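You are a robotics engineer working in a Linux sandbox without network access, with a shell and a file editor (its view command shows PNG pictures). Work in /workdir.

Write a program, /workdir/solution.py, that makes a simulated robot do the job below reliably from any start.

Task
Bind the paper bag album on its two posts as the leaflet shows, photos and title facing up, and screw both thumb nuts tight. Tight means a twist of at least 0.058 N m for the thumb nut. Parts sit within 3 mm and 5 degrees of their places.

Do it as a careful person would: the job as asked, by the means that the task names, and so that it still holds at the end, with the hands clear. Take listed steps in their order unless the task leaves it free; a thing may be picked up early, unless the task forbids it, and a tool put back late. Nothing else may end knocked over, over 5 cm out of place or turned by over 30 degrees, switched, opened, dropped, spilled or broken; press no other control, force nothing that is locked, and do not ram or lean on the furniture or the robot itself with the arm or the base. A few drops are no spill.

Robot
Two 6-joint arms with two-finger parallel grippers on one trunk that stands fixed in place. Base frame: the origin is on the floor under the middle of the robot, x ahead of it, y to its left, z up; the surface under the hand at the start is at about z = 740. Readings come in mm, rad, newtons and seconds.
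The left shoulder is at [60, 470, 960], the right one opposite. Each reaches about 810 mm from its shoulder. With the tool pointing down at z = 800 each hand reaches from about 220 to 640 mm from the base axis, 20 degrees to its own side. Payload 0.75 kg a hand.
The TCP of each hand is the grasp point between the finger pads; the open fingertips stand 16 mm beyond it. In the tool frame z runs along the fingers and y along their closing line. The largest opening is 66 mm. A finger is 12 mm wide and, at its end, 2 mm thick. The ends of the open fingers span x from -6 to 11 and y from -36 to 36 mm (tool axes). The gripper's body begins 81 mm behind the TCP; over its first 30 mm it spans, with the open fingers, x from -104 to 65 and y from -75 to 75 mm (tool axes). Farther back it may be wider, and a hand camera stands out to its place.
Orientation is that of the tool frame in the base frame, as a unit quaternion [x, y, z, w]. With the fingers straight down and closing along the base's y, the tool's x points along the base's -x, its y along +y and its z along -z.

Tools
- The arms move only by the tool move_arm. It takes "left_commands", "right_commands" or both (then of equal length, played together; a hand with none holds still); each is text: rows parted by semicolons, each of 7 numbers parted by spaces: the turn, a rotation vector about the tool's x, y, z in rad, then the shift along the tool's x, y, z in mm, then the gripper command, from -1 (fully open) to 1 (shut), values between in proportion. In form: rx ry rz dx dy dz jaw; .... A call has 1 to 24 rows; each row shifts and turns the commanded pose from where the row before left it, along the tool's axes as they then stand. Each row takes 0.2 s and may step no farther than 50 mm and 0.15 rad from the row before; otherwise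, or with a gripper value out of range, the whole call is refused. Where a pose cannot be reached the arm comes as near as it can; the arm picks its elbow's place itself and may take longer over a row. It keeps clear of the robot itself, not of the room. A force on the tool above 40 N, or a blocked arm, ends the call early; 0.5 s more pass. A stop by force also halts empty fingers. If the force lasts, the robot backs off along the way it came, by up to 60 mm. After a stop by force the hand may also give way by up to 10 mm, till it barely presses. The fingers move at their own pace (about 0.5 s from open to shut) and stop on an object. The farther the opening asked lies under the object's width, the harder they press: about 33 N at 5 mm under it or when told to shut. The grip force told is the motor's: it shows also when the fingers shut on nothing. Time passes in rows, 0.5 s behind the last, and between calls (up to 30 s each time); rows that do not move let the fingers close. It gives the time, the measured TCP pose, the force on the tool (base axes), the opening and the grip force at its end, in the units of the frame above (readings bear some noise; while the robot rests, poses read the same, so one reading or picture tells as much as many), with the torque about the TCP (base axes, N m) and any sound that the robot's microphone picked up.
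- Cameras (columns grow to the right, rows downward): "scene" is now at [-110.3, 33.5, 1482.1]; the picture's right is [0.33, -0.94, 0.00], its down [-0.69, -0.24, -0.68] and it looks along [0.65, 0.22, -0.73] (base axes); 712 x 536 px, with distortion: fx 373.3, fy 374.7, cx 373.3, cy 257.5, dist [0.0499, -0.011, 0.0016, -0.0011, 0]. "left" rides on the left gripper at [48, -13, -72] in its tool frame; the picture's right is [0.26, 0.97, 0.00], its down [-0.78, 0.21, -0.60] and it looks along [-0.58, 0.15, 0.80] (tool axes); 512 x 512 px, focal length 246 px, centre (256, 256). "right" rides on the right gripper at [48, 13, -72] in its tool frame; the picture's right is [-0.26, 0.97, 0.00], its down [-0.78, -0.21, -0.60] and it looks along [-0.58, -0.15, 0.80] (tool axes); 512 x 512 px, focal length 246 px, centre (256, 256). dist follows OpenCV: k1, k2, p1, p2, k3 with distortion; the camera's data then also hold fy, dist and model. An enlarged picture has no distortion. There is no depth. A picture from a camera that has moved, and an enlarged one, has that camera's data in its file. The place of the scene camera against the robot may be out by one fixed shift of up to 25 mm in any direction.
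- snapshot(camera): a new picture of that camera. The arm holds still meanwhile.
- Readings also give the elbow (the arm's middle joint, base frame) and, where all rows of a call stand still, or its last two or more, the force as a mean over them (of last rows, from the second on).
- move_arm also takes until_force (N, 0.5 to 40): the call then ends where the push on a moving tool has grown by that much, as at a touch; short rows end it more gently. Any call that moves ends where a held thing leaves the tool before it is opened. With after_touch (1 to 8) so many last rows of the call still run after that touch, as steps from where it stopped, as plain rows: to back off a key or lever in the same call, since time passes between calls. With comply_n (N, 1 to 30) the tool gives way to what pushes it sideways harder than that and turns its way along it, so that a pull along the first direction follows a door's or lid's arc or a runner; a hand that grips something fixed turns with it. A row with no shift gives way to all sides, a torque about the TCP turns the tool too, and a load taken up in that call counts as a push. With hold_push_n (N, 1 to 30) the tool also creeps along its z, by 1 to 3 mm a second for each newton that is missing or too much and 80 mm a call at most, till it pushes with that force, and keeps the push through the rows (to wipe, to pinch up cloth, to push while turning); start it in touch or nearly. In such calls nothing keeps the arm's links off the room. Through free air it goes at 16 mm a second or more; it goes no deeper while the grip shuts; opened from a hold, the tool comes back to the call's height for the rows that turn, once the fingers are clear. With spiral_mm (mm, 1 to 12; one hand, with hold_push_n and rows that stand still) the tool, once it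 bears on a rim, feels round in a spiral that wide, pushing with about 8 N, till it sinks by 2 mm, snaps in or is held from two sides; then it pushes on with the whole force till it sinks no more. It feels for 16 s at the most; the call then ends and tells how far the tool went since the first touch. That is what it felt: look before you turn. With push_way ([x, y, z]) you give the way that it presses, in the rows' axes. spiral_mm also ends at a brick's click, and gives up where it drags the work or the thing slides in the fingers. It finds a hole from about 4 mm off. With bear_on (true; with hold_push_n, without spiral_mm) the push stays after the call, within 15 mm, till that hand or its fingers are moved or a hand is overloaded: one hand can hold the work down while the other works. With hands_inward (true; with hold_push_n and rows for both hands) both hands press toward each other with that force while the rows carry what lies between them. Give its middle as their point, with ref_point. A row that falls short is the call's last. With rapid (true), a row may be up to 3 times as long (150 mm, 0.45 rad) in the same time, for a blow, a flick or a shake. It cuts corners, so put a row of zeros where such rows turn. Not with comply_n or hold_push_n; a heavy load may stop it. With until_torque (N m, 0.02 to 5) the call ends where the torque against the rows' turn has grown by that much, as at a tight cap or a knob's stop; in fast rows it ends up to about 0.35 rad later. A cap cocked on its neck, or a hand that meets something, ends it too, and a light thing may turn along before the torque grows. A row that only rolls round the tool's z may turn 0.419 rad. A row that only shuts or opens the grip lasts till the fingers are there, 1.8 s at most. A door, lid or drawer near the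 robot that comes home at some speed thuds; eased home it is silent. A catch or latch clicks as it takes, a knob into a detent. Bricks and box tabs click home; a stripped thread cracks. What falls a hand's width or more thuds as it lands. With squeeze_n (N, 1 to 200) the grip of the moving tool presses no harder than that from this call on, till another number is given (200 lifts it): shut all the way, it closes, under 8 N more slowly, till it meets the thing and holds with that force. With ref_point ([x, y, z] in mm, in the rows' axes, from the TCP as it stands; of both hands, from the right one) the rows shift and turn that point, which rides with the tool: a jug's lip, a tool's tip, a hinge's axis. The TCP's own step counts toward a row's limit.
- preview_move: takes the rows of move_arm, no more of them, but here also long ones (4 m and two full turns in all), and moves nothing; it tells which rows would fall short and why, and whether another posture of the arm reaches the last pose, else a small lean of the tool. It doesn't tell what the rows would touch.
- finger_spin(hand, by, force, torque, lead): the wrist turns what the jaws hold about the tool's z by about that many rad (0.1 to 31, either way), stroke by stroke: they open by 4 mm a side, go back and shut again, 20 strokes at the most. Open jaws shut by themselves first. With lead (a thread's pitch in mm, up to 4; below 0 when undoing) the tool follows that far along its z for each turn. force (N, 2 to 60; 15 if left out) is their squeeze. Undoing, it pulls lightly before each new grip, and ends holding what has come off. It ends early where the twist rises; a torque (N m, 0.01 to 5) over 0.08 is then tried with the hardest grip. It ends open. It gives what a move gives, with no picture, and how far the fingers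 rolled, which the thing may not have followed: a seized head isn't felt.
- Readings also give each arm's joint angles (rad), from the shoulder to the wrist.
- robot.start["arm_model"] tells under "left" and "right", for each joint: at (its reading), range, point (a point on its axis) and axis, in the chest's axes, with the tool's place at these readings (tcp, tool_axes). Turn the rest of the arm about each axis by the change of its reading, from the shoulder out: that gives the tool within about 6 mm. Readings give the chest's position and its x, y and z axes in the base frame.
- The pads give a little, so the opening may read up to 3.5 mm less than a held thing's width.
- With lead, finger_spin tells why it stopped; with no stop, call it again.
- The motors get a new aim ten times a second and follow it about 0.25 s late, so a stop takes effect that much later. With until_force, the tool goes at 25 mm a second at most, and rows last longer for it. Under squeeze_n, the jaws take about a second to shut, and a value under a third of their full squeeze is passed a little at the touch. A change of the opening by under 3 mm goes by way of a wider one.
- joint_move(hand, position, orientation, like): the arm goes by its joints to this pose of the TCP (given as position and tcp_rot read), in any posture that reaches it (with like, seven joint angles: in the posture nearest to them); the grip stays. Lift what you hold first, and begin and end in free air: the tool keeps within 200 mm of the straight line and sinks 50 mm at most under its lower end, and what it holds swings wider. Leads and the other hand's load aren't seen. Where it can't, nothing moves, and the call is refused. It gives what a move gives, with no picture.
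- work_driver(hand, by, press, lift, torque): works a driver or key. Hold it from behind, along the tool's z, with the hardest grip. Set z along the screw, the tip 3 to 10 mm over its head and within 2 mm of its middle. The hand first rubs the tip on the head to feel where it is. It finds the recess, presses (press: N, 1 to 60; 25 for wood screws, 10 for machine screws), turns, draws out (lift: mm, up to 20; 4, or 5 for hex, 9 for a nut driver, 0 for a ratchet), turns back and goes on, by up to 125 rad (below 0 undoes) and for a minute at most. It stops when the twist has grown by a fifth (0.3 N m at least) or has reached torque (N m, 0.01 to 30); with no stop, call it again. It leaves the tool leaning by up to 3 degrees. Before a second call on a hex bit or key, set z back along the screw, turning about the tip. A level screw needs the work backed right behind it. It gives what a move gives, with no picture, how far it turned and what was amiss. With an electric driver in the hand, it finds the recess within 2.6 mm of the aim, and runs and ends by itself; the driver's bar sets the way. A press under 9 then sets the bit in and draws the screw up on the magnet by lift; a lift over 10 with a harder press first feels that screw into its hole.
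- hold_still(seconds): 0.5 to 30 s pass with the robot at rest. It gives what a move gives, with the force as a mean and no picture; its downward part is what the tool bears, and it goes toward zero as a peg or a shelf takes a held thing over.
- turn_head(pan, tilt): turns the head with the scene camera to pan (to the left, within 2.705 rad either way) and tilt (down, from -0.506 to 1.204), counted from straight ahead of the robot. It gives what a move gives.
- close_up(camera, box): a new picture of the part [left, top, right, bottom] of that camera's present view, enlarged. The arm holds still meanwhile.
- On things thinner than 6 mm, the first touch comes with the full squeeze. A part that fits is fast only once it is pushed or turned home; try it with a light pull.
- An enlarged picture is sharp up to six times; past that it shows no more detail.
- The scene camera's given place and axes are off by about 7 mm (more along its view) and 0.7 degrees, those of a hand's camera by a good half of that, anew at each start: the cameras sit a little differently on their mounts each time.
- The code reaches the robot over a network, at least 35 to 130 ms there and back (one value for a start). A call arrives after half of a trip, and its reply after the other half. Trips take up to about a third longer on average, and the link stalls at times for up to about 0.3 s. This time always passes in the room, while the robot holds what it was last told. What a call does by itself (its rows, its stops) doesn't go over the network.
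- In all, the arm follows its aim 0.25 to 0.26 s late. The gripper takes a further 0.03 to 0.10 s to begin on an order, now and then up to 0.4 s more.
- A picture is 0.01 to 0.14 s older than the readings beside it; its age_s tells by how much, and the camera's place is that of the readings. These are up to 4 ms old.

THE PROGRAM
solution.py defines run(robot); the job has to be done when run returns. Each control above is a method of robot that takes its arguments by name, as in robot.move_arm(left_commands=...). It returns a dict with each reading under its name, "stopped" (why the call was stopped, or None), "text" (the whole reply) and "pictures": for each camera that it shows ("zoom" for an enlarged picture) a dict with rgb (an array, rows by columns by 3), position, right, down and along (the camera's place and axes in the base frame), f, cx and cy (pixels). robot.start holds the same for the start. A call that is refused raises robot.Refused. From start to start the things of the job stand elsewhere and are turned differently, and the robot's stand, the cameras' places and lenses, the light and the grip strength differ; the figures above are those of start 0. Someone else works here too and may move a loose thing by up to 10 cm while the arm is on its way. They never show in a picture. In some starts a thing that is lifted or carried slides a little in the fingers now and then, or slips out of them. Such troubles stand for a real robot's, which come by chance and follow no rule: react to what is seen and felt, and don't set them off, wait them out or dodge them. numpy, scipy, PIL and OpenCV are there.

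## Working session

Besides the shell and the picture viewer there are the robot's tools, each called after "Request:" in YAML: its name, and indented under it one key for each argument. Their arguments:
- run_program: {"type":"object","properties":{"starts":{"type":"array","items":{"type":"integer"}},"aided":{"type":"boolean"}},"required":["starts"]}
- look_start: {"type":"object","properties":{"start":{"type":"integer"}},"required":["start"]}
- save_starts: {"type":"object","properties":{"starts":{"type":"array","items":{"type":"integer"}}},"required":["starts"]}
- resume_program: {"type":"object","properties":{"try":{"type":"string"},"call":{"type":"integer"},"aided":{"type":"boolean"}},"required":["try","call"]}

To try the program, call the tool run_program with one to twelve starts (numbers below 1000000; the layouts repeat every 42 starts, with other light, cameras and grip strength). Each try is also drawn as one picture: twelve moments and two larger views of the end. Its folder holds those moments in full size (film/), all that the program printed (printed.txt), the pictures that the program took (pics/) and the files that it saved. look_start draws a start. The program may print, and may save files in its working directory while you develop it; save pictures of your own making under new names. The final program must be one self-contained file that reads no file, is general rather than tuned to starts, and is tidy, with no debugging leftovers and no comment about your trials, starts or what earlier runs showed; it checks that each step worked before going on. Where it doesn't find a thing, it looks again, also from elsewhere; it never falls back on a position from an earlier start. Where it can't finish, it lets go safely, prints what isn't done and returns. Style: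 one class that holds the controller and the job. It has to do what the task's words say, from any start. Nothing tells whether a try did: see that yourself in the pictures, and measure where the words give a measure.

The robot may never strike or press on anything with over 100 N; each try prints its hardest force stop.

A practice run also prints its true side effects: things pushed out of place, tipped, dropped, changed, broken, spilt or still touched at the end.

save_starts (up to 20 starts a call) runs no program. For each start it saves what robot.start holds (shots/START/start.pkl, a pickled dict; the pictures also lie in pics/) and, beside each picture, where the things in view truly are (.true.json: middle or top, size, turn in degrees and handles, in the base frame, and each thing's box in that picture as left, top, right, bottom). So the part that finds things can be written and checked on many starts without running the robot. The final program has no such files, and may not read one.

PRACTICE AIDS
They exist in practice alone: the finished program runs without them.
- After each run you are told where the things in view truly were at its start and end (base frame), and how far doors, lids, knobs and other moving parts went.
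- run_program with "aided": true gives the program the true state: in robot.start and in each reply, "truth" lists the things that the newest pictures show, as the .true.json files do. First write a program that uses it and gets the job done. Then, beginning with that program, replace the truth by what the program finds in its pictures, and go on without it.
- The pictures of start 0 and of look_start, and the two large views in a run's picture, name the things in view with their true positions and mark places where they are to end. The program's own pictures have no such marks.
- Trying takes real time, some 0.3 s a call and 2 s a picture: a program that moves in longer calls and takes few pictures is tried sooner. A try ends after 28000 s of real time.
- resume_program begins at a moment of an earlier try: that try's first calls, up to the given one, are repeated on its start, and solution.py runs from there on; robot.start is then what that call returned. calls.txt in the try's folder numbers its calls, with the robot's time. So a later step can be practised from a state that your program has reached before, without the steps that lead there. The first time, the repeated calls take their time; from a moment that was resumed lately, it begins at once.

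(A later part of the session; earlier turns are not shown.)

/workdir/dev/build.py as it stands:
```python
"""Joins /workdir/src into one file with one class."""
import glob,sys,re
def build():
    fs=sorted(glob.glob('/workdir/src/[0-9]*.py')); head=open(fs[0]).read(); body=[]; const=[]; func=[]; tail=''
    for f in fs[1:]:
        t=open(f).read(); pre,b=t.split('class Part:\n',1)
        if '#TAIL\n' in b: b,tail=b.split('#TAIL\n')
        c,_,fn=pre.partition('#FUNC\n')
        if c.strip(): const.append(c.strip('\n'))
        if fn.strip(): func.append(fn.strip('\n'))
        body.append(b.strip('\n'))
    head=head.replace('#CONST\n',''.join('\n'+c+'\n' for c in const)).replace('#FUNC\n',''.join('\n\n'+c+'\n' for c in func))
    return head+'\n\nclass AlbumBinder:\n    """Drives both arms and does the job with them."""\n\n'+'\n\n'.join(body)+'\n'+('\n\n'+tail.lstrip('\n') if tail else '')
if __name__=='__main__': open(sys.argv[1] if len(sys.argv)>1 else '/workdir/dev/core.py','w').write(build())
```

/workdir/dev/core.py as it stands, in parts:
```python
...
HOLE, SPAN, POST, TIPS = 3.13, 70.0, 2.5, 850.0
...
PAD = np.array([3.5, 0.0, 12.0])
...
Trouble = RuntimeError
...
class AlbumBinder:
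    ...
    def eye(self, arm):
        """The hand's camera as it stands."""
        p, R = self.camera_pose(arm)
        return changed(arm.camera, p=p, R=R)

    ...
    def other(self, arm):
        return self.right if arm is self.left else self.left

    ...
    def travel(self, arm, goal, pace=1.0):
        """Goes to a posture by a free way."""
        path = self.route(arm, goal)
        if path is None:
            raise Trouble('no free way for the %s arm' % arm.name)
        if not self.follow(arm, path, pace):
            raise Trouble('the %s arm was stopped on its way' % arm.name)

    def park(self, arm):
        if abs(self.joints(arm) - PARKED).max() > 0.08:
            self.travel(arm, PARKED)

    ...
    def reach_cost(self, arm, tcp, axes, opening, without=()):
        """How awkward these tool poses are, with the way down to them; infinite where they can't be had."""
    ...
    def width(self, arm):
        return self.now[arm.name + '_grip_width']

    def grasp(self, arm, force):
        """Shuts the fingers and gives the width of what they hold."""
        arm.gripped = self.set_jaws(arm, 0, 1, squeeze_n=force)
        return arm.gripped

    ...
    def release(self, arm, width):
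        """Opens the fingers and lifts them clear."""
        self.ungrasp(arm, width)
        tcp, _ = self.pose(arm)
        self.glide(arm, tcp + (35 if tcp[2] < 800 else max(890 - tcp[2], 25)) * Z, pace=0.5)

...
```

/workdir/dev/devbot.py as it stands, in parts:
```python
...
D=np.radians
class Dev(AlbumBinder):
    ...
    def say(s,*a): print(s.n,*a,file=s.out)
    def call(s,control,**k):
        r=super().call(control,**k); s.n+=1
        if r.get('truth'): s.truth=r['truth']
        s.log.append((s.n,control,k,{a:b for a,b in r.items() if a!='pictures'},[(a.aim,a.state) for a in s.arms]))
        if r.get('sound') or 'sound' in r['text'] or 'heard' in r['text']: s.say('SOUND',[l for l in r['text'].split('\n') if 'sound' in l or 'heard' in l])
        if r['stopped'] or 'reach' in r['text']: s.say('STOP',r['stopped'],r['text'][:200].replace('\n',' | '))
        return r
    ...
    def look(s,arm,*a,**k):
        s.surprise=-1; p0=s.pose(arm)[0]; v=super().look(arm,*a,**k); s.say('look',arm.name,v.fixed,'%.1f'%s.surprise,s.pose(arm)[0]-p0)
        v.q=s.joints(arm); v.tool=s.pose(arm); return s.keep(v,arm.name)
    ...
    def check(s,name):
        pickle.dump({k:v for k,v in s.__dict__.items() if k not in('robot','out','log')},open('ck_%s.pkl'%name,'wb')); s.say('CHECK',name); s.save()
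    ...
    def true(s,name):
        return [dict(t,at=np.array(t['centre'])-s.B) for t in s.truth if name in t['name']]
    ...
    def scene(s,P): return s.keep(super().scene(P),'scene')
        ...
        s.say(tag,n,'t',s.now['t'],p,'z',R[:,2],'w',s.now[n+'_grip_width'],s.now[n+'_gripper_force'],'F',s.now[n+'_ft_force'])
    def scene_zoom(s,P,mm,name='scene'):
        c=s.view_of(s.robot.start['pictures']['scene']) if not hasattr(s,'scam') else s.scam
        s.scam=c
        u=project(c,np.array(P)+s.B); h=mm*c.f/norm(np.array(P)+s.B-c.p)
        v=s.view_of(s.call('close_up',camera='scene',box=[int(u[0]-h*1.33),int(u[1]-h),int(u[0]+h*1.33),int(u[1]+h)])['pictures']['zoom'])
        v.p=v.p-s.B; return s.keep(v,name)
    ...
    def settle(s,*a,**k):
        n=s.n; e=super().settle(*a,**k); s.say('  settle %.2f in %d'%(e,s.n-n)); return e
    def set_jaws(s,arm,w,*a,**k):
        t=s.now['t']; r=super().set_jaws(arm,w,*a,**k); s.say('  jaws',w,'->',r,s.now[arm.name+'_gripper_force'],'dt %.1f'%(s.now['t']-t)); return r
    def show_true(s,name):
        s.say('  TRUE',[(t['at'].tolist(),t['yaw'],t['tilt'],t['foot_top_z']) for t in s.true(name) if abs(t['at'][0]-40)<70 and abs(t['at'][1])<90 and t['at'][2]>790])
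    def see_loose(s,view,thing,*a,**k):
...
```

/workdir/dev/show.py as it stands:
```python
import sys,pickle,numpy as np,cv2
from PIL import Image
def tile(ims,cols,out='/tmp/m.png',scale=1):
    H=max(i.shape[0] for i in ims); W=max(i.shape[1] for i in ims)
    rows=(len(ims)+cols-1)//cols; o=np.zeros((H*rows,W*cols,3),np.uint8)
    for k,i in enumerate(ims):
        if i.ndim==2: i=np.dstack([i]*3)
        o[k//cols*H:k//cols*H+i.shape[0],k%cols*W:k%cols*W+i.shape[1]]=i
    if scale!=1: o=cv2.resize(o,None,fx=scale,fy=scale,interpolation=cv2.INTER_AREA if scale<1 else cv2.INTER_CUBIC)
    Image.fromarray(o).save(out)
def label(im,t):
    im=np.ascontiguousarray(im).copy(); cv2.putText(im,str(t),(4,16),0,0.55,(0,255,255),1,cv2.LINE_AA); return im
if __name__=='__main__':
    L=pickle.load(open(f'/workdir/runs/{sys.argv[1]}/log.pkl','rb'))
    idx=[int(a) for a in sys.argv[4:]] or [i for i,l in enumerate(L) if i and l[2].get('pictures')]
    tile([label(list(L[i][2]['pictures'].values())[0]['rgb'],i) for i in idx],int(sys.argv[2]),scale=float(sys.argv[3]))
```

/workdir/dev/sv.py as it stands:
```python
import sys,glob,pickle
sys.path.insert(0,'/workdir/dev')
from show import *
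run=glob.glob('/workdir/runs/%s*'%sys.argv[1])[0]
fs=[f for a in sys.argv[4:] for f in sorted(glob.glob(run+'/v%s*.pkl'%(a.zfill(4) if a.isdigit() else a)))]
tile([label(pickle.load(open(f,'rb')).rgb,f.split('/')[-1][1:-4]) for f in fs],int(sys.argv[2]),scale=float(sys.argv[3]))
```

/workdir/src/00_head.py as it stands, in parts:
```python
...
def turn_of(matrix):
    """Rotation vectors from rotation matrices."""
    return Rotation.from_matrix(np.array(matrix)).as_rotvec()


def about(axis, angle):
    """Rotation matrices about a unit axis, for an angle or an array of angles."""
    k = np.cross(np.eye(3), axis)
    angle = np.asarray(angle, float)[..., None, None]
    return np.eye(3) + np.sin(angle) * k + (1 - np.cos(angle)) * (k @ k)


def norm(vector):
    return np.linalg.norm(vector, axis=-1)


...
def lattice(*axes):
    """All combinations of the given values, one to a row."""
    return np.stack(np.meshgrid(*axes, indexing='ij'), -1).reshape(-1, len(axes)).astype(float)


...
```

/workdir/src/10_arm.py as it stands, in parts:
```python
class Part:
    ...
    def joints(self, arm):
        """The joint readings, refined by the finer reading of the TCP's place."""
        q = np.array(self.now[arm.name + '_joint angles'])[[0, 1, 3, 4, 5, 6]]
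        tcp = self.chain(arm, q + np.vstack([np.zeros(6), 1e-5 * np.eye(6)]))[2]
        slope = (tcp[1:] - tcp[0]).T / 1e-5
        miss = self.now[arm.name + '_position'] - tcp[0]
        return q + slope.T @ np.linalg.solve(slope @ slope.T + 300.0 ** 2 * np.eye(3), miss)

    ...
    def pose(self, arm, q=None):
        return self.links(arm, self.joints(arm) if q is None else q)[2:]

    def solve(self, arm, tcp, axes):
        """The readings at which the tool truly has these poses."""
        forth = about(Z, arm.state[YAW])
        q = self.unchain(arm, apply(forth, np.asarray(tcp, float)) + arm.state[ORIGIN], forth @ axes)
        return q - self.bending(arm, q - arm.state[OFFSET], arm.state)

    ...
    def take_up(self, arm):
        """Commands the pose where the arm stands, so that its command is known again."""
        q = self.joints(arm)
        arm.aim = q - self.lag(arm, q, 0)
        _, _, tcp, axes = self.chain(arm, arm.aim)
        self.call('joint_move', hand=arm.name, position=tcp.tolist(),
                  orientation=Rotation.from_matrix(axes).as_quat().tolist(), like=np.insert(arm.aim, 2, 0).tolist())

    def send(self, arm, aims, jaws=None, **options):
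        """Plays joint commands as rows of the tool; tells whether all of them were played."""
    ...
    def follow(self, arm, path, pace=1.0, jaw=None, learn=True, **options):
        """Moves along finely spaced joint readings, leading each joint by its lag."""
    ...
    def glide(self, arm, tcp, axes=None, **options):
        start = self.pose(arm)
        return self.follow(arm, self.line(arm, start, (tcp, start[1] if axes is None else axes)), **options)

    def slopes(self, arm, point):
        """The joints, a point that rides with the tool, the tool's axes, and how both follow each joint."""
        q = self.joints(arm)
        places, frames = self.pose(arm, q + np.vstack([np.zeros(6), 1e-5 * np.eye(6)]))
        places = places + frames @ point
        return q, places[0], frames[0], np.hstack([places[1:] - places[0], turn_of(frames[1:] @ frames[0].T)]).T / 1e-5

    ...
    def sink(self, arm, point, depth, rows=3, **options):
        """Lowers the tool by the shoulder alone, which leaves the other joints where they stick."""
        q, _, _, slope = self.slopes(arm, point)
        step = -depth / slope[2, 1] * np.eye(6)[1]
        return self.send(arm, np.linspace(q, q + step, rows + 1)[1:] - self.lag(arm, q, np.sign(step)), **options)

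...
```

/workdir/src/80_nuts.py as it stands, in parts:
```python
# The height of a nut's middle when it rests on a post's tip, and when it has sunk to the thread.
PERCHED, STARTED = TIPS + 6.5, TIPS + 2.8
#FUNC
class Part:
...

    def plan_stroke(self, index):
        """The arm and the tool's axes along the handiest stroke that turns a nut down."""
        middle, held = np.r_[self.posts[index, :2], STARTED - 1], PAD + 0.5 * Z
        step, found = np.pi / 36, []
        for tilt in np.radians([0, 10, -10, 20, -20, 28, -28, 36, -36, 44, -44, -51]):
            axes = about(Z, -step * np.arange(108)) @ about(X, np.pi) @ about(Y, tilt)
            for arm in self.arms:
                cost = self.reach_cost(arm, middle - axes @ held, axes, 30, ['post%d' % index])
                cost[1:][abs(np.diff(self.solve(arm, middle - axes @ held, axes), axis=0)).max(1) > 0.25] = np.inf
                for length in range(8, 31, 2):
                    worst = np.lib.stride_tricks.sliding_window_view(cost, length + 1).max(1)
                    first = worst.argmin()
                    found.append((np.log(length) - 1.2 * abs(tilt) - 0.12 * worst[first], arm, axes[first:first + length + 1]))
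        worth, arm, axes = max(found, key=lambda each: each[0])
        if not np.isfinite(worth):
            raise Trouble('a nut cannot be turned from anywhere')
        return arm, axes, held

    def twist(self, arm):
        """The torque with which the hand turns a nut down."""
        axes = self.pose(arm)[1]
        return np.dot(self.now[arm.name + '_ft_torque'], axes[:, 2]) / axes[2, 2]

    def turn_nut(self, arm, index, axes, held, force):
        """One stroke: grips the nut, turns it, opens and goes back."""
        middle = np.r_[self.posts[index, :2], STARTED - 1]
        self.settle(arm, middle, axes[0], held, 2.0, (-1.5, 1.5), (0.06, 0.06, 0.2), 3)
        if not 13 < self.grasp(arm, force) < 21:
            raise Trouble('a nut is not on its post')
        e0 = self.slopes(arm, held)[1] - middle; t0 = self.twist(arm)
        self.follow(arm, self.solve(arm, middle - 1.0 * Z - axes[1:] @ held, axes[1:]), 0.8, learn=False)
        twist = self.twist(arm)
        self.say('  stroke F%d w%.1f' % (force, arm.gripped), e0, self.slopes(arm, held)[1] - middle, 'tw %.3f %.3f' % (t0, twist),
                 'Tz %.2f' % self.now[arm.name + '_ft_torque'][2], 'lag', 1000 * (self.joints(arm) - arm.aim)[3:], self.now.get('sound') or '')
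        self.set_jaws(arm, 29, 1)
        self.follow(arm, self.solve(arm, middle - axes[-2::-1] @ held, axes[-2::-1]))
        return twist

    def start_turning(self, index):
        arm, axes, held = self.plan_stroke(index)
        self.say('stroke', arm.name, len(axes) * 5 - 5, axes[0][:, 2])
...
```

```bash
cd /workdir; ls runs/025_start1 runs/025_start1/film | head -150 | tr '\n' ' '; cat runs/025_start1/printed.txt | head; ls runs | tr '\n' ' '
```

```text
runs/025_start1: calls.txt ck_end.pkl ck_nut1.pkl ck_stack.pkl film film.png log.pkl out.txt pics printed.txt solution.py v0006_scene.pkl v0007_scene.pkl v0008_scene.pkl v0009_scene.pkl v0010_scene.pkl v0011_scene.pkl v0013_rightz.pkl v0014_right.pkl v0016_right.pkl v0019_right.pkl v0022_leftz.pkl v0023_left.pkl v0025_left.pkl v0027_left.pkl v0029_left.pkl v0030_leftz.pkl v0033_right.pkl v0040_left.pkl v0041_leftz.pkl v0043_leftz.pkl v0048_leftz.pkl v0051_leftz.pkl v0056_left.pkl v0057_leftz.pkl v0067_left.pkl v0069_leftz.pkl v0073_leftz.pkl v0078_left.pkl v0079_leftz.pkl v0082_right.pkl v0090_left.pkl v0091_leftz.pkl v0093_leftz.pkl v0102_leftz.pkl v0105_leftz.pkl v0110_left.pkl v0111_leftz.pkl v0120_left.pkl v0122_leftz.pkl v0127_leftz.pkl v0132_left.pkl v0133_leftz.pkl v0136_right.pkl v0145_left.pkl v0146_leftz.pkl v0148_leftz.pkl v0155_leftz.pkl v0158_leftz.pkl v0164_left.pkl v0165_leftz.pkl v0173_left.pkl v0175_leftz.pkl v0180_leftz.pkl v0185_left.pkl v0186_leftz.pkl v0189_right.pkl v0196_left.pkl v0197_leftz.pkl v0199_leftz.pkl v0202_leftz.pkl v0205_leftz.pkl v0211_left.pkl v0212_leftz.pkl v0221_left.pkl v0223_leftz.pkl v0229_leftz.pkl v0234_left.pkl v0235_leftz.pkl v0238_right.pkl v0245_left.pkl v0246_leftz.pkl v0248_leftz.pkl v0254_leftz.pkl v0257_leftz.pkl v0262_scene.pkl v0263_scene.pkl v0264_scene.pkl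 v0266_left.pkl v0267_leftz.pkl v0269_left.pkl v0270_leftz.pkl v0272_left.pkl v0273_leftz.pkl v0275_left.pkl v0276_leftz.pkl v0278_left.pkl v0279_leftz.pkl v0281_left.pkl v0282_leftz.pkl v0284_left.pkl v0285_leftz.pkl v0287_left.pkl v0288_leftz.pkl v0292_left.pkl v0293_leftz.pkl v0302_left.pkl v0304_leftz.pkl v0315_leftz.pkl v0322_left.pkl v0432_scene.pkl v0434_scene.pkl v0435_scene.pkl v0436_scene.pkl v0438_left.pkl v0439_leftz.pkl v0441_left.pkl v0442_leftz.pkl v0444_left.pkl v0445_leftz.pkl v0447_left.pkl v0448_leftz.pkl v0450_left.pkl v0451_leftz.pkl v0453_left.pkl v0454_leftz.pkl v0459_left.pkl v0460_leftz.pkl v0469_left.pkl v0471_leftz.pkl v0479_leftz.pkl v0481_left.pkl v0483_leftz.pkl v0490_leftz.pkl v0492_left.pkl v0494_leftz.pkl v0503_leftz.pkl v0505_left.pkl v0507_leftz.pkl v0508_scene.pkl  runs/025_start1/film: 00_0s.png 01_38s.png 02_63s.png 03_104s.png 04_130s.png 05_186s.png 06_240s.png a post was not seen
004_start0 005_start0 006_start0 007_start13 007_start19 007_start8 008_start13 008_start8 009_start13 009_start8 010_start0 011_start0 012_start0 013_start0 014_start0 015_start1 015_start2 015_start4 016_start2 017_start0 018_start0 019_start0 020_start0 020_start5 021_start5 022_start5 023_start0 023_start4 023_start8 024_start10 024_start12 024_start16 024_start17 024_start20 024_start22 024_start25 024_start27 024_start3 024_start34 024_start40 024_start5 025_start1 025_start4 025_start8 025_start9 
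```

```bash
cd /workdir; python3 dev/sv.py 025_start1 3 0.55 304 315 322 432 436 508; sed -n '/NUT 1/,/CHECK nut1/p' runs/025_start1/out.txt | grep -v "loose fit" | cut -c1-200
```

```text
257 NUT 1
264   survey n[-70, -116, 764] n[-39, -43, 764] n[-16, -50, 850] n[-18, 26, 850] n[19, -25, 850] n[45, -53, 850] n[75, -31, 850] n[71, 28, 850]
266 look left True 3.1 [-0.14 -0.16 -0.11]
267   see_nut (array([ -70. , -115.7,  764.5]), array([0., 0., 1.]), np.float32(1.48))
269 look left True 0.7 [-0.09  0.17 -0.16]
270   see_nut (array([-39.18, -43.46, 764.5 ]), array([0., 0., 1.]), np.float32(1.45))
272 look left True 2.9 [0.14 0.03 0.32]
273   see_nut (array([-36.25, -43.83, 766.8 ]), array([-1.,  0.,  0.]), np.float32(1.33))
275 look left True 1.8 [-0.12 -0.16 -0.01]
276   see_nut (array([ -5.08,  33.66, 766.8 ]), array([0., 1., 0.]), np.float32(1.34))
278 look left True 0.3 [-0.1  -0.05 -0.05]
279   see_nut None
281 look left True 1.8 [ 0.05  0.13 -0.13]
282   see_nut None
284 look left True 3.1 [-0.07  0.04  0.24]
285   see_nut None
287 look left True 0.8 [ 0.08 -0.05  0.08]
288   see_nut None
288   plan nut6 left 0.8 final [ -70.  -115.7  764.5] tool [ 0.5   0.   -0.87]
289   jaws 25.0 -> 24.3 0.0 dt 1.6
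292 look left True 3.0 [ 0.1   0.42 -0.7 ]
294   settle 0.35 in 0
297   settle 1.81 in 2
299   jaws 0 -> 17.6 12.2 dt 1.0
302 look left True 1.9 [ 0.29 -0.05  0.64]
303   settle 1.69 in 1
304   post moved [-0.07  0.02  0.  ]
304   held nut fit 0.35 [ 0.1  -0.29  0.07]
312   settle 1.04 in 8
315   held nut fit 0.38 [-1.65  0.85  1.29]
315   nut miss [ 0.3  -0.47 -1.56]
316   jaws 28 -> 27.5 0.1 dt 1.0
317 CHECK nut1
```

View /tmp/m.png

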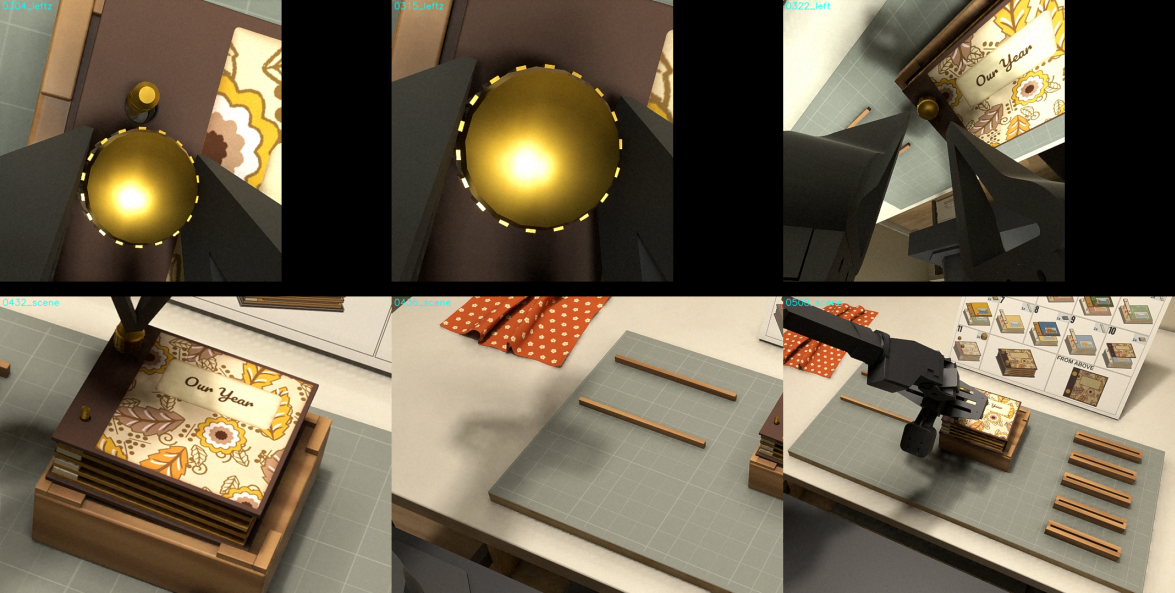

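```bash
cd /workdir
python3 - <<'E'
import re
t=open('src/80_nuts.py').read()
i=t.index('    def plan_stroke')
t=t[:i]+'''    def plan_stroke(self, index):
        """The arm, and the tool's places and axes along the handiest stroke that turns a nut down."""
        middle, step, found = np.r_[self.posts[index, :2], GRIPPED], np.pi / 36, []
        for tilt in np.radians([20, -20, 28, -28, 36, -36, 44, -44, -51]):
            axes = about(Z, -step * np.arange(108)) @ about(X, np.pi) @ about(Y, tilt)
            tcp = middle - axes @ PAD
            for arm in self.arms:
                cost = self.reach_cost(arm, tcp, axes, 30, ['post%d' % index, 'stack'])
                cost[1:][abs(np.diff(self.solve(arm, tcp, axes), axis=0)).max(1) > 0.25] = np.inf
                for length in range(8, 25, 2):
                    worst = np.lib.stride_tricks.sliding_window_view(cost, length + 1).max(1)
                    first = worst.argmin()
                    found.append((np.log(length) - 1.2 * abs(tilt) - 0.12 * worst[first], arm, axes[first:first + length + 1]))
        worth, arm, axes = max(found, key=lambda each: each[0])
        if not np.isfinite(worth):
            raise Trouble('a nut cannot be turned from anywhere')
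        return arm, middle, axes

    def turn_nut(self, arm, middle, axes, force):
        """One stroke: grips the nut, turns it with a light push down and lets go; gives the twist at its end."""
        self.settle(arm, middle, axes[0], PAD, 2.5, (-2.5, 2.5), (0.06, 0.06, 0.2), 3)
        if not 13 < self.grasp(arm, force) < 21:
            raise Trouble('a nut is not on its post')
        start = self.slopes(arm, PAD)[1]
        self.follow(arm, self.solve(arm, np.r_[middle[:2], start[2] - 1.0] - axes[1:] @ PAD, axes[1:]), 0.8, learn=False)
        t1 = np.array(self.now[arm.name + '_ft_torque'])
        self.send(arm, [arm.aim] * 3)
        t2 = np.array(self.now[arm.name + '_ft_torque']); ax = self.pose(arm)[1]
        self.say('  stroke F%d/%.0f w%.1f' % (force, self.now[arm.name + '_gripper_force'], arm.gripped), start - middle, self.slopes(arm, PAD)[1] - middle, 'tw %.3f %.3f' % (t1 @ ax[:, 2] / ax[2, 2], t2 @ ax[:, 2] / ax[2, 2]),
                 'T', t2, 'F', self.now[arm.name + '_ft_force'], 'lag', (1000 * (self.joints(arm) - arm.aim)[3:]).round())
        self.set_jaws(arm, 29, 1)
        t3 = np.array(self.now[arm.name + '_ft_torque'])
        self.say('     open tw %.3f' % (t3 @ ax[:, 2] / ax[2, 2]), t3, 'rot %.1f' % np.degrees(turn_of(self.pose(arm)[1] @ ax.T)[2]))
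        self.follow(arm, self.solve(arm, middle - axes[-2::-1] @ PAD, axes[-2::-1]))

    def start_turning(self, index):
        arm, middle, axes = self.plan_stroke(index)
        self.say('stroke', arm.name, len(axes) * 5 - 5, axes[0][:, 2], axes[0][:, 0])
        self.park(self.other(arm))
        self.set_jaws(arm, 29, 1)
        tcp = middle - axes[0] @ PAD
        self.travel(arm, self.solve(arm, tcp + 30 * Z, axes[0]))
        self.look(arm)
        self.glide(arm, tcp + 18 * Z, axes[0], pace=0.4)
        self.settle(arm, tcp + 18 * Z, axes[0], np.zeros(3), 1.5, (-3, 3), tries=2)
        self.glide(arm, tcp, axes[0], pace=0.2)
        return arm, middle, axes
'''
t=t.replace("PERCHED, STARTED = TIPS + 6.5, TIPS + 2.8","PERCHED, STARTED, GRIPPED = TIPS + 6.5, TIPS + 2.8, TIPS + 0.3")
open('src/80_nuts.py','w').write(t)
E
python3 dev/build.py
cat > solution.py <<'E'
import sys,traceback; sys.path.insert(0,'/workdir/dev')
from devbot import *
def run(robot):
    b=Dev(robot,'/workdir/runs/025_start1/ck_nut1.pkl')
    try:
        arm,mid,axes=b.start_turning(1); n=int(5.8*72/(len(axes)-1))
        for F in [8]*n+[8,8,12,12,16,16,20,20,25,25,200,200,200,200,200,200]:
            b.turn_nut(arm,mid,axes,F); b.call('snapshot',camera='scene'); b.show_true('nut')
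        b.release(arm,29); b.scene_zoom([30,0,830],90); b.show_true('nut')
    except Trouble as e: b.say('TROUBLE',traceback.format_exc()[-600:]); b.scene_zoom([0,0,780],300); print(e)
    finally: b.check('end')
E
sed -n 315,319p runs/025_start1/calls.txt | cut -c1-100
```

```text
315 439.5 s close_up
316 440.5 s move_arm
317 441.6 s move_arm
318 443.1 s move_arm
319 448.5 s move_arm
```

Request:
resume_program:
  try: "025_start1"
  call: 317
  aided: true

```text
start 1: the program crashed; ended at 818 s after 178 calls; force stops 0; side effects: none; picture: runs/026_start1/film.png
truly, at the start (base frame, mm): paper bag page middle [521.0, -55.0, 819.0], turned -180.0 degrees; spacer strip middle [451.0, 310.0, 760.0], turned -144.0 degrees; paper bag page middle [347.0, -55.0, 819.0], turned -180.0 degrees; spacer strip middle [354.0, 183.0, 760.0], turned -95.0 degrees; paper bag page middle [463.0, -55.0, 819.0], turned -180.0 degrees; spacer strip middle [338.0, 349.0, 760.0], turned 31.0 degrees; paper bag page middle [405.0, -55.0, 819.0], turned -180.0 degrees; spacer strip middle [409.0, 473.0, 760.0], turned -37.0 degrees; floral front cover middle [582.0, -55.0, 822.0], turned -25.0 degrees; thumb nut middle [395.0, 64.0, 765.0], turned 133.0 degrees; thumb nut middle [426.0, 137.0, 765.0], turned -111.0 degrees; post-bound back cover middle [505.0, 180.0, 826.0], turned -90.0 degrees; binding project board middle [465.0, 180.0, 774.0], turned -90.0 degrees
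truly, at the end (base frame, mm): paper bag page middle [527.0, 181.0, 813.0], turned -90.0 degrees; paper bag page middle [527.0, 181.0, 821.0], turned -90.0 degrees; paper bag page middle [526.0, 181.0, 829.0], turned -91.0 degrees; paper bag page middle [526.0, 180.0, 837.0], turned -91.0 degrees; floral front cover middle [525.0, 181.0, 843.0], turned -91.0 degrees; thumb nut middle [561.0, 233.0, 853.0], turned 24.0 degrees; thumb nut middle [426.0, 137.0, 765.0], turned -111.0 degrees; post-bound back cover middle [526.0, 181.0, 829.0], turned -90.0 degrees; binding project board middle [465.0, 180.0, 774.0], turned -90.0 degrees; album binding leaflet middle [797.0, 141.0, 873.0], turned -92.0 degrees
Traceback (most recent call last):
  File "solution.py", line 8, in run
    b.turn_nut(arm,mid,axes,F); b.call('snapshot',camera='scene'); b.show_true('nut')
    ~~~~~~~~~~^^^^^^^^^^^^^^^^
  File "/workdir/dev/core.py", line 1627, in turn_nut
    raise Trouble('a nut is not on its post')
RuntimeError: a nut is not on its post

During handling of the above exception, another exception occurred:

Traceback (most recent call last):
  File "solution.py", line 10, in run
    except Trouble as e: b.say('TROUBLE',traceback.format_exc()[-600:]); b.scene_zoom([0,0,780],300); print(e)
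                                                                         ~~~~~~~~~~~~^^^^^^^^^^^^^^^
  File "/workdir/dev/devbot.py", line 61, in scene_zoom
    c=s.view_of(s.robot.start['pictures']['scene']) if not hasattr(s,'scam') else s.scam
                ~~~~~~~~~~~~~~~~~~~~~~~~~^^^^^^^^^
KeyError: 'scene'
```

```bash
cd /workdir; grep -v -e jaws -e "settle .* in 0" runs/026_start1/out.txt | cut -c1-200 | head -110
```

```text
317 stroke left 120 [ 0.17  0.3  -0.94] [-0.47 -0.81 -0.34]
321 look left True 1.4 [-0.39 -0.26 -0.15]
327   stroke F8/7 w16.6 [ 0.52  0.87 -3.01] [-0.06 -1.34 -3.1 ] tw -0.025 -0.045 T [ 0.01 -0.2   0.02] F [-8.5, 2.7, -0.2] lag [-10.  -7.   4.]
328      open tw 0.002 [-0.03 -0.17  0.05] rot -0.1
330   TRUE [([75.0, 53.0, 853.0], 8.0, 0, [846.0, 860.0])]
334   stroke F8/6 w17.6 [-0.2  -0.9   0.65] [-0.27 -0.51  0.42] tw 0.007 0.009 T [-0.01 -0.17  0.06] F [-10.7, 3.4, 0.2] lag [-15.   1.  13.]
335      open tw -0.020 [-0.02 -0.14  0.02] rot -0.2
337   TRUE [([75.0, 52.0, 853.0], -114.0, 0, [846.0, 859.0])]
341   stroke F8/6 w17.9 [-0.58 -1.18  0.32] [-0.01 -1.02  0.16] tw -0.027 -0.019 T [ 0.02 -0.21  0.05] F [-9.8, 3.8, 1.3] lag [-12.   4.  15.]
342      open tw -0.005 [ 0.   -0.08  0.02] rot -0.3
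344   TRUE [([75.0, 52.0, 852.0], 131.0, 0, [846.0, 859.0])]
348   stroke F8/7 w17.0 [-0.23 -1.09  0.74] [-0.07 -0.42  0.47] tw -0.005 -0.001 T [ 0.01 -0.22  0.07] F [-7.8, 2.6, -0.1] lag [-10.  -2.   6.]
349      open tw 0.005 [ 0.01 -0.17  0.06] rot -0.2
351   TRUE [([75.0, 52.0, 852.0], 9.0, 0, [845.0, 859.0])]
355   stroke F8/6 w17.9 [-0.24 -0.88  1.24] [-0.23 -0.16  0.78] tw 0.016 0.003 T [ 0.   -0.18  0.06] F [-9.8, 3.3, 0.3] lag [-7. -0.  4.]
356      open tw -0.017 [ 0.01 -0.08  0.01] rot -0.1
358   TRUE [([75.0, 52.0, 852.0], -112.0, 0, [845.0, 858.0])]
362   stroke F8/7 w17.9 [0.47 0.09 1.35] [ 0.31 -0.78  1.36] tw -0.003 -0.007 T [ 0.06 -0.18  0.06] F [-7.3, 1.9, -0.1] lag [-9.  2.  6.]
363      open tw 0.013 [-0.04 -0.14  0.05] rot -0.1
365   TRUE [([75.0, 53.0, 852.0], 129.0, 0, [845.0, 858.0])]
369   stroke F8/6 w16.6 [-0.3  -0.11  0.66] [ 0.18 -0.19  0.34] tw -0.011 0.005 T [ 0.01 -0.17  0.06] F [-10.0, 2.3, 1.0] lag [-9.  9.  6.]
370      open tw 0.036 [ 0.02  0.19 -0.02] rot -0.1
372   TRUE [([75.0, 52.0, 851.0], 9.0, 0, [845.0, 858.0])]
376   stroke F8/6 w17.9 [-0.46 -0.92 -0.05] [-0.17  0.08 -0.08] tw 0.004 0.003 T [-0.02 -0.26  0.08] F [-8.2, 2.4, 0.4] lag [-13.  13.   8.]
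377      open tw 0.063 [0.05 0.23 0.  ] rot -0.0
379   TRUE [([75.0, 52.0, 851.0], -113.0, 0, [844.0, 858.0])]
383   stroke F8/6 w17.9 [-0.33 -1.03  2.19] [ 0.08 -0.71  2.08] tw 0.001 0.001 T [ 0.   -0.19  0.06] F [-7.9, 1.4, -0.6] lag [-12.   5.   6.]
384      open tw -0.008 [ 0.03 -0.17  0.05] rot -0.0
386   TRUE [([75.0, 53.0, 851.0], 143.0, 0, [844.0, 857.0])]
390   stroke F8/6 w17.6 [-0.13 -0.26  1.08] [ 0.14 -0.34  1.03] tw -0.010 -0.038 T [ 0.05 -0.19  0.03] F [-8.9, 1.8, -0.7] lag [-12.  11.   9.]
391      open tw -0.016 [ 0.   -0.18  0.04] rot -0.1
393   TRUE [([76.0, 53.0, 850.0], 19.0, 0, [844.0, 857.0])]
397   stroke F8/7 w17.9 [ 0.27 -0.21  1.2 ] [ 0.26 -0.6   1.19] tw 0.003 -0.028 T [ 0.   -0.19  0.03] F [-9.8, 2.4, -0.2] lag [-18.  14.  16.]
398      open tw 0.003 [ 0.03  0.19 -0.05] rot -0.1
400   TRUE [([76.0, 53.0, 850.0], -95.0, 0, [844.0, 857.0])]
404   stroke F8/7 w16.6 [0.48 0.59 1.65] [ 0.42 -0.83  1.52] tw 0.017 -0.017 T [ 0.   -0.15  0.03] F [-8.3, 1.4, 1.3] lag [-11.  10.   9.]
405      open tw -0.006 [ 0.06 -0.05  0.02] rot -0.1
407   TRUE [([75.0, 53.0, 850.0], 143.0, 0, [843.0, 857.0])]
411   stroke F8/6 w17.9 [ 0.12 -0.26  1.16] [ 0.42 -0.46  1.03] tw -0.045 -0.024 T [ 0.02 -0.13  0.02] F [-8.0, 2.9, 1.2] lag [-11.  10.   9.]
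412      open tw -0.060 [ 0.03 -0.11 -0.02] rot -0.1
414   TRUE [([76.0, 53.0, 850.0], 21.0, 0, [843.0, 856.0])]
418   stroke F8/7 w17.9 [0.26 0.08 0.66] [ 0.42 -1.05  0.73] tw -0.009 0.002 T [ 0.03 -0.2   0.07] F [-10.2, 1.1, 0.1] lag [-13.  13.   6.]
419      open tw -0.022 [ 0.02 -0.09  0.01] rot 0.2
421   TRUE [([75.0, 53.0, 849.0], -82.0, 0, [843.0, 856.0])]
425   stroke F8/6 w17.9 [ 0.1  -0.12  0.78] [ 0.66 -0.49  0.61] tw -0.029 -0.002 T [ 0.   -0.23  0.07] F [-9.8, 2.3, 0.6] lag [-13.   6.  11.]
426      open tw -0.026 [ 0.03 -0.13  0.02] rot -0.2
428   TRUE [([76.0, 53.0, 849.0], 155.0, 0, [843.0, 856.0])]
432   stroke F8/7 w17.9 [0.18 0.31 0.69] [-0.45  0.02  0.76] tw -0.003 -0.028 T [ 0.05 -0.22  0.05] F [-8.7, 1.2, -0.7] lag [-12.   7.   4.]
433      open tw -0.046 [ 0.01 -0.11 -0.01] rot 0.2
435   TRUE [([75.0, 53.0, 849.0], 52.0, 0, [842.0, 856.0])]
439   stroke F8/6 w17.6 [-0.15  0.54  0.87] [ 0.01 -0.95  0.93] tw 0.014 -0.015 T [-0.04 -0.23  0.05] F [-8.5, 1.8, 0.1] lag [-11.   3.   4.]
440      open tw -0.005 [-0.05 -0.14  0.03] rot 0.3
442   TRUE [([75.0, 53.0, 849.0], -71.0, 0, [842.0, 855.0])]
446   stroke F8/6 w17.9 [0.5  0.71 0.67] [ 0.32 -0.56  0.77] tw 0.046 0.008 T [-0.06 -0.2   0.06] F [-8.4, 1.8, -0.3] lag [-9. 14.  4.]
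447      open tw -0.025 [ 0.02 -0.1   0.01] rot -0.0
449   TRUE [([76.0, 53.0, 848.0], -180.0, 0, [842.0, 855.0])]
453   stroke F8/8 w17.3 [0.35 0.4  0.57] [-0.3  -0.24  1.81] tw 0.014 0.032 T [ 0.01 -0.18  0.09] F [-8.9, 0.7, 1.7] lag [-11.   7.  12.]
454      open tw 0.074 [-0.08 -0.16  0.11] rot 0.2
456   TRUE [([75.0, 53.0, 848.0], 122.0, 0, [842.0, 855.0])]
460   stroke F12/11 w17.0 [0.81 0.31 0.62] [ 2.77 -2.09  5.99] tw -0.053 -0.041 T [-0.05 -0.22  0.02] F [-4.5, -0.7, 1.1] lag [-7. 10.  3.]
461      open tw 0.021 [-0.12 -0.19  0.06] rot 0.2
463   TRUE [([75.0, 53.0, 848.0], 101.0, 0, [842.0, 855.0])]
465 STOP stopped in row 23 (left hand): the held thing left the tool; the commanded pose is now the measured one t: 771.5 | left_position: [548.9, 234.4, 873.4] | left_tcp_rot: [0.325, 0.929, -0.061, 
467   stroke F12/17 w17.6 [0.56 0.72 0.96] [ 8.46 -2.62 12.16] tw -0.052 0.009 T [ 0.   -0.05  0.02] F [-0.7, 0.2, -1.7] lag [-5.  1.  5.]
468      open tw -0.045 [ 0.01 -0.05 -0.03] rot -0.4
470   TRUE [([73.0, 57.0, 853.0], 105.0, 3, [846.0, 860.0])]
473   settle 3.04 in 3
477   stroke F16/15 w17.6 [-0.75 -1.17  1.9 ] [0.8  1.47 1.13] tw -0.026 -0.089 T [ 0.1  -0.32  0.03] F [-8.7, 3.8, 3.2] lag [-5.  4. -1.]
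478      open tw 0.027 [-0.01 -0.08  0.05] rot 0.3
480   TRUE [([82.0, 52.0, 852.0], 78.0, 3, [845.0, 860.0])]
483   settle 3.84 in 3
485 STOP stopped in row 18 (left hand): the held thing left the tool; the commanded pose is now the measured one t: 804.7 | left_position: [542.4, 241.8, 861.6] | left_tcp_rot: [0.12, 0.981, -0.015, 0
487   stroke F16/17 w16.6 [ 0.16 -4.74  0.95] [1.7  4.02 0.83] tw -0.032 0.013 T [0.02 0.   0.02] F [0.8, -1.2, -0.8] lag [-0.  4. -2.]
488      open tw 0.004 [0.03 0.06 0.01] rot -0.1
491   TRUE [([96.0, 52.0, 853.0], 44.0, 3, [846.0, 860.0])]
494   settle 5.34 in 3
495 TROUBLE Traceback (most recent call last):
  File "solution.py", line 8, in run
    b.turn_nut(arm,mid,axes,F); b.call('snapshot',camera='scene'); b.show_true('nut')
    ~~~~~~~~~~^^^^^^^^^^^^^^^^
  File "/workdir/dev/core.py", line 1627, in turn_nut
    raise Trouble('a nut is not on its post')
RuntimeError: a nut is not on its post

495 CHECK end
```

```bash
cd /workdir
sed -n '1p;446,451p' runs/026_start1/calls.txt | cut -c1-100
python3 - <<'E'
t=open('dev/devbot.py').read()
a=t.index("    def scene_zoom"); b=t.index("    def why")
t=t[:a]+'''    def scene_zoom(s,P,mm,name='scene'):
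        return s.scene(np.array(P)+lattice([-mm,mm],[-mm,mm],[0])*.7)
'''+t[b:]
t=t.replace('''        s.say('  TRUE',[(t['at'].tolist(),t['yaw'],t['tilt'],t['foot_top_z']) for t in s.true(name) if abs(t['at'][0]-40)<70 and abs(t['at'][1])<90 and t['at'][2]>790])''',
'''        s.say('  TRUE',[(t['at'].tolist(),t['yaw'],t['tilt']) for n in (name,'back cover') for t in s.true(n) if abs(t['at'][0]-40)<70 and abs(t['at'][1])<90 and t['at'][2]>790])''')
open('dev/devbot.py','w').write(t)
E
cat > solution.py <<'E'
import sys,traceback; sys.path.insert(0,'/workdir/dev')
from devbot import *
def run(robot):
    b=Dev(robot,'/workdir/runs/025_start1/ck_nut1.pkl'); arm=b.left; b.n=449
    arm.jaw=1-2*29/66; b.take_up(arm)
    def rd(tag):
        b.say(tag,'T',np.array(b.now['left_ft_torque']),'F',b.now['left_ft_force'],'w',b.width(arm),b.now['left_gripper_force'],'roll %.1f'%np.degrees(b.joints(arm)[5]),'lag',(1000*(b.joints(arm)-arm.aim)[5]).round(),b.slopes(arm,held)[1]-mid)
    try:
        held=np.array([2.0,0,11]); mid=np.r_[b.posts[1,:2],849.5]
        axes=about(Z,-np.pi/36*np.arange(72))@about(X,np.pi)
        cost=b.reach_cost(arm,mid-axes@held,axes,30,['post1','stack']); 
        near=norm(turn_of(axes@b.pose(arm)[1].T)); R=axes[(cost+near).argmin()]; b.say(cost.min(),near[(cost+near).argmin()])
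        tcp=mid-R@held
        b.glide(arm,b.pose(arm)[0]+25*Z,pace=.4); b.glide(arm,tcp+25*Z,R); b.look(arm); b.glide(arm,tcp+16*Z,R,pace=.4); b.settle(arm,tcp+16*Z,R,np.zeros(3),1.0,(-3,3)); b.glide(arm,tcp+2*Z,R,pace=.2)
        b.settle(arm,mid,R,held,0.8,(0,5)); b.sink(arm,held,b.slopes(arm,held)[1][2]-mid[2]); home=arm.aim.copy()
        e=np.eye(6)[5]*arm.side*D(1)
        b.send(arm,[home-12*e]); b.send(arm,[home,home,home,home]); rd('free')
        for F in (12,12,12,20,20,200,200,200,200,200,200,200):
            b.grasp(arm,F); rd('GRIP %d'%F)
            for k in range(1,5):
                b.send(arm,[home+5*k*e]*4); rd('  step')
            b.set_jaws(arm,27,1); b.call('snapshot',camera='scene'); b.show_true('nut')
            b.send(arm,[home]*2)
        b.release(arm,29); b.scene_zoom([30,0,830],90); b.show_true('nut')
    except Trouble as e: b.say('TROUBLE',traceback.format_exc()[-600:]); b.scene_zoom([0,0,780],300); print(e)
    finally: b.check('end')
E
```

```text
1 0.8 s joint_move
446 727.6 s move_arm
447 728.5 s move_arm
448 733.5 s move_arm
449 733.6 s snapshot
450 735.4 s move_arm
451 740.7 s move_arm
```

Request:
resume_program:
  try: "026_start1"
  call: 449
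  aided: true

```text
start 1: the program ran to its end; ended at 857 s after 110 calls; force stops 0; side effects: none; picture: runs/027_start1/film.png
truly, at the start (base frame, mm): paper bag page middle [521.0, -55.0, 819.0], turned -180.0 degrees; spacer strip middle [451.0, 310.0, 760.0], turned -144.0 degrees; paper bag page middle [347.0, -55.0, 819.0], turned -180.0 degrees; spacer strip middle [354.0, 183.0, 760.0], turned -95.0 degrees; paper bag page middle [463.0, -55.0, 819.0], turned -180.0 degrees; spacer strip middle [338.0, 349.0, 760.0], turned 31.0 degrees; paper bag page middle [405.0, -55.0, 819.0], turned -180.0 degrees; spacer strip middle [409.0, 473.0, 760.0], turned -37.0 degrees; floral front cover middle [582.0, -55.0, 822.0], turned -25.0 degrees; thumb nut middle [395.0, 64.0, 765.0], turned 133.0 degrees; thumb nut middle [426.0, 137.0, 765.0], turned -111.0 degrees; post-bound back cover middle [505.0, 180.0, 826.0], turned -90.0 degrees; binding project board middle [465.0, 180.0, 774.0], turned -90.0 degrees
truly, at the end (base frame, mm): paper bag page middle [505.0, 181.0, 810.0], turned -89.0 degrees; spacer strip middle [505.0, 233.0, 836.0], turned -90.0 degrees; paper bag page middle [506.0, 181.0, 818.0], turned -89.0 degrees; spacer strip middle [504.0, 233.0, 812.0], turned 91.0 degrees; paper bag page middle [505.0, 180.0, 826.0], turned -90.0 degrees; spacer strip middle [504.0, 233.0, 820.0], turned -89.0 degrees; paper bag page middle [505.0, 181.0, 834.0], turned -90.0 degrees; spacer strip middle [505.0, 233.0, 828.0], turned 91.0 degrees; floral front cover middle [504.0, 181.0, 840.0], turned -90.0 degrees; thumb nut middle [540.0, 233.0, 848.0], turned 21.0 degrees; thumb nut middle [426.0, 137.0, 765.0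], turned -111.0 degrees; post-bound back cover middle [505.0, 181.0, 826.0], turned -90.0 degrees; binding project board middle [465.0, 180.0, 774.0], turned -90.0 degrees; album binding leaflet middle [797.0, 141.0, 873.0], turned -92.0 degrees
```

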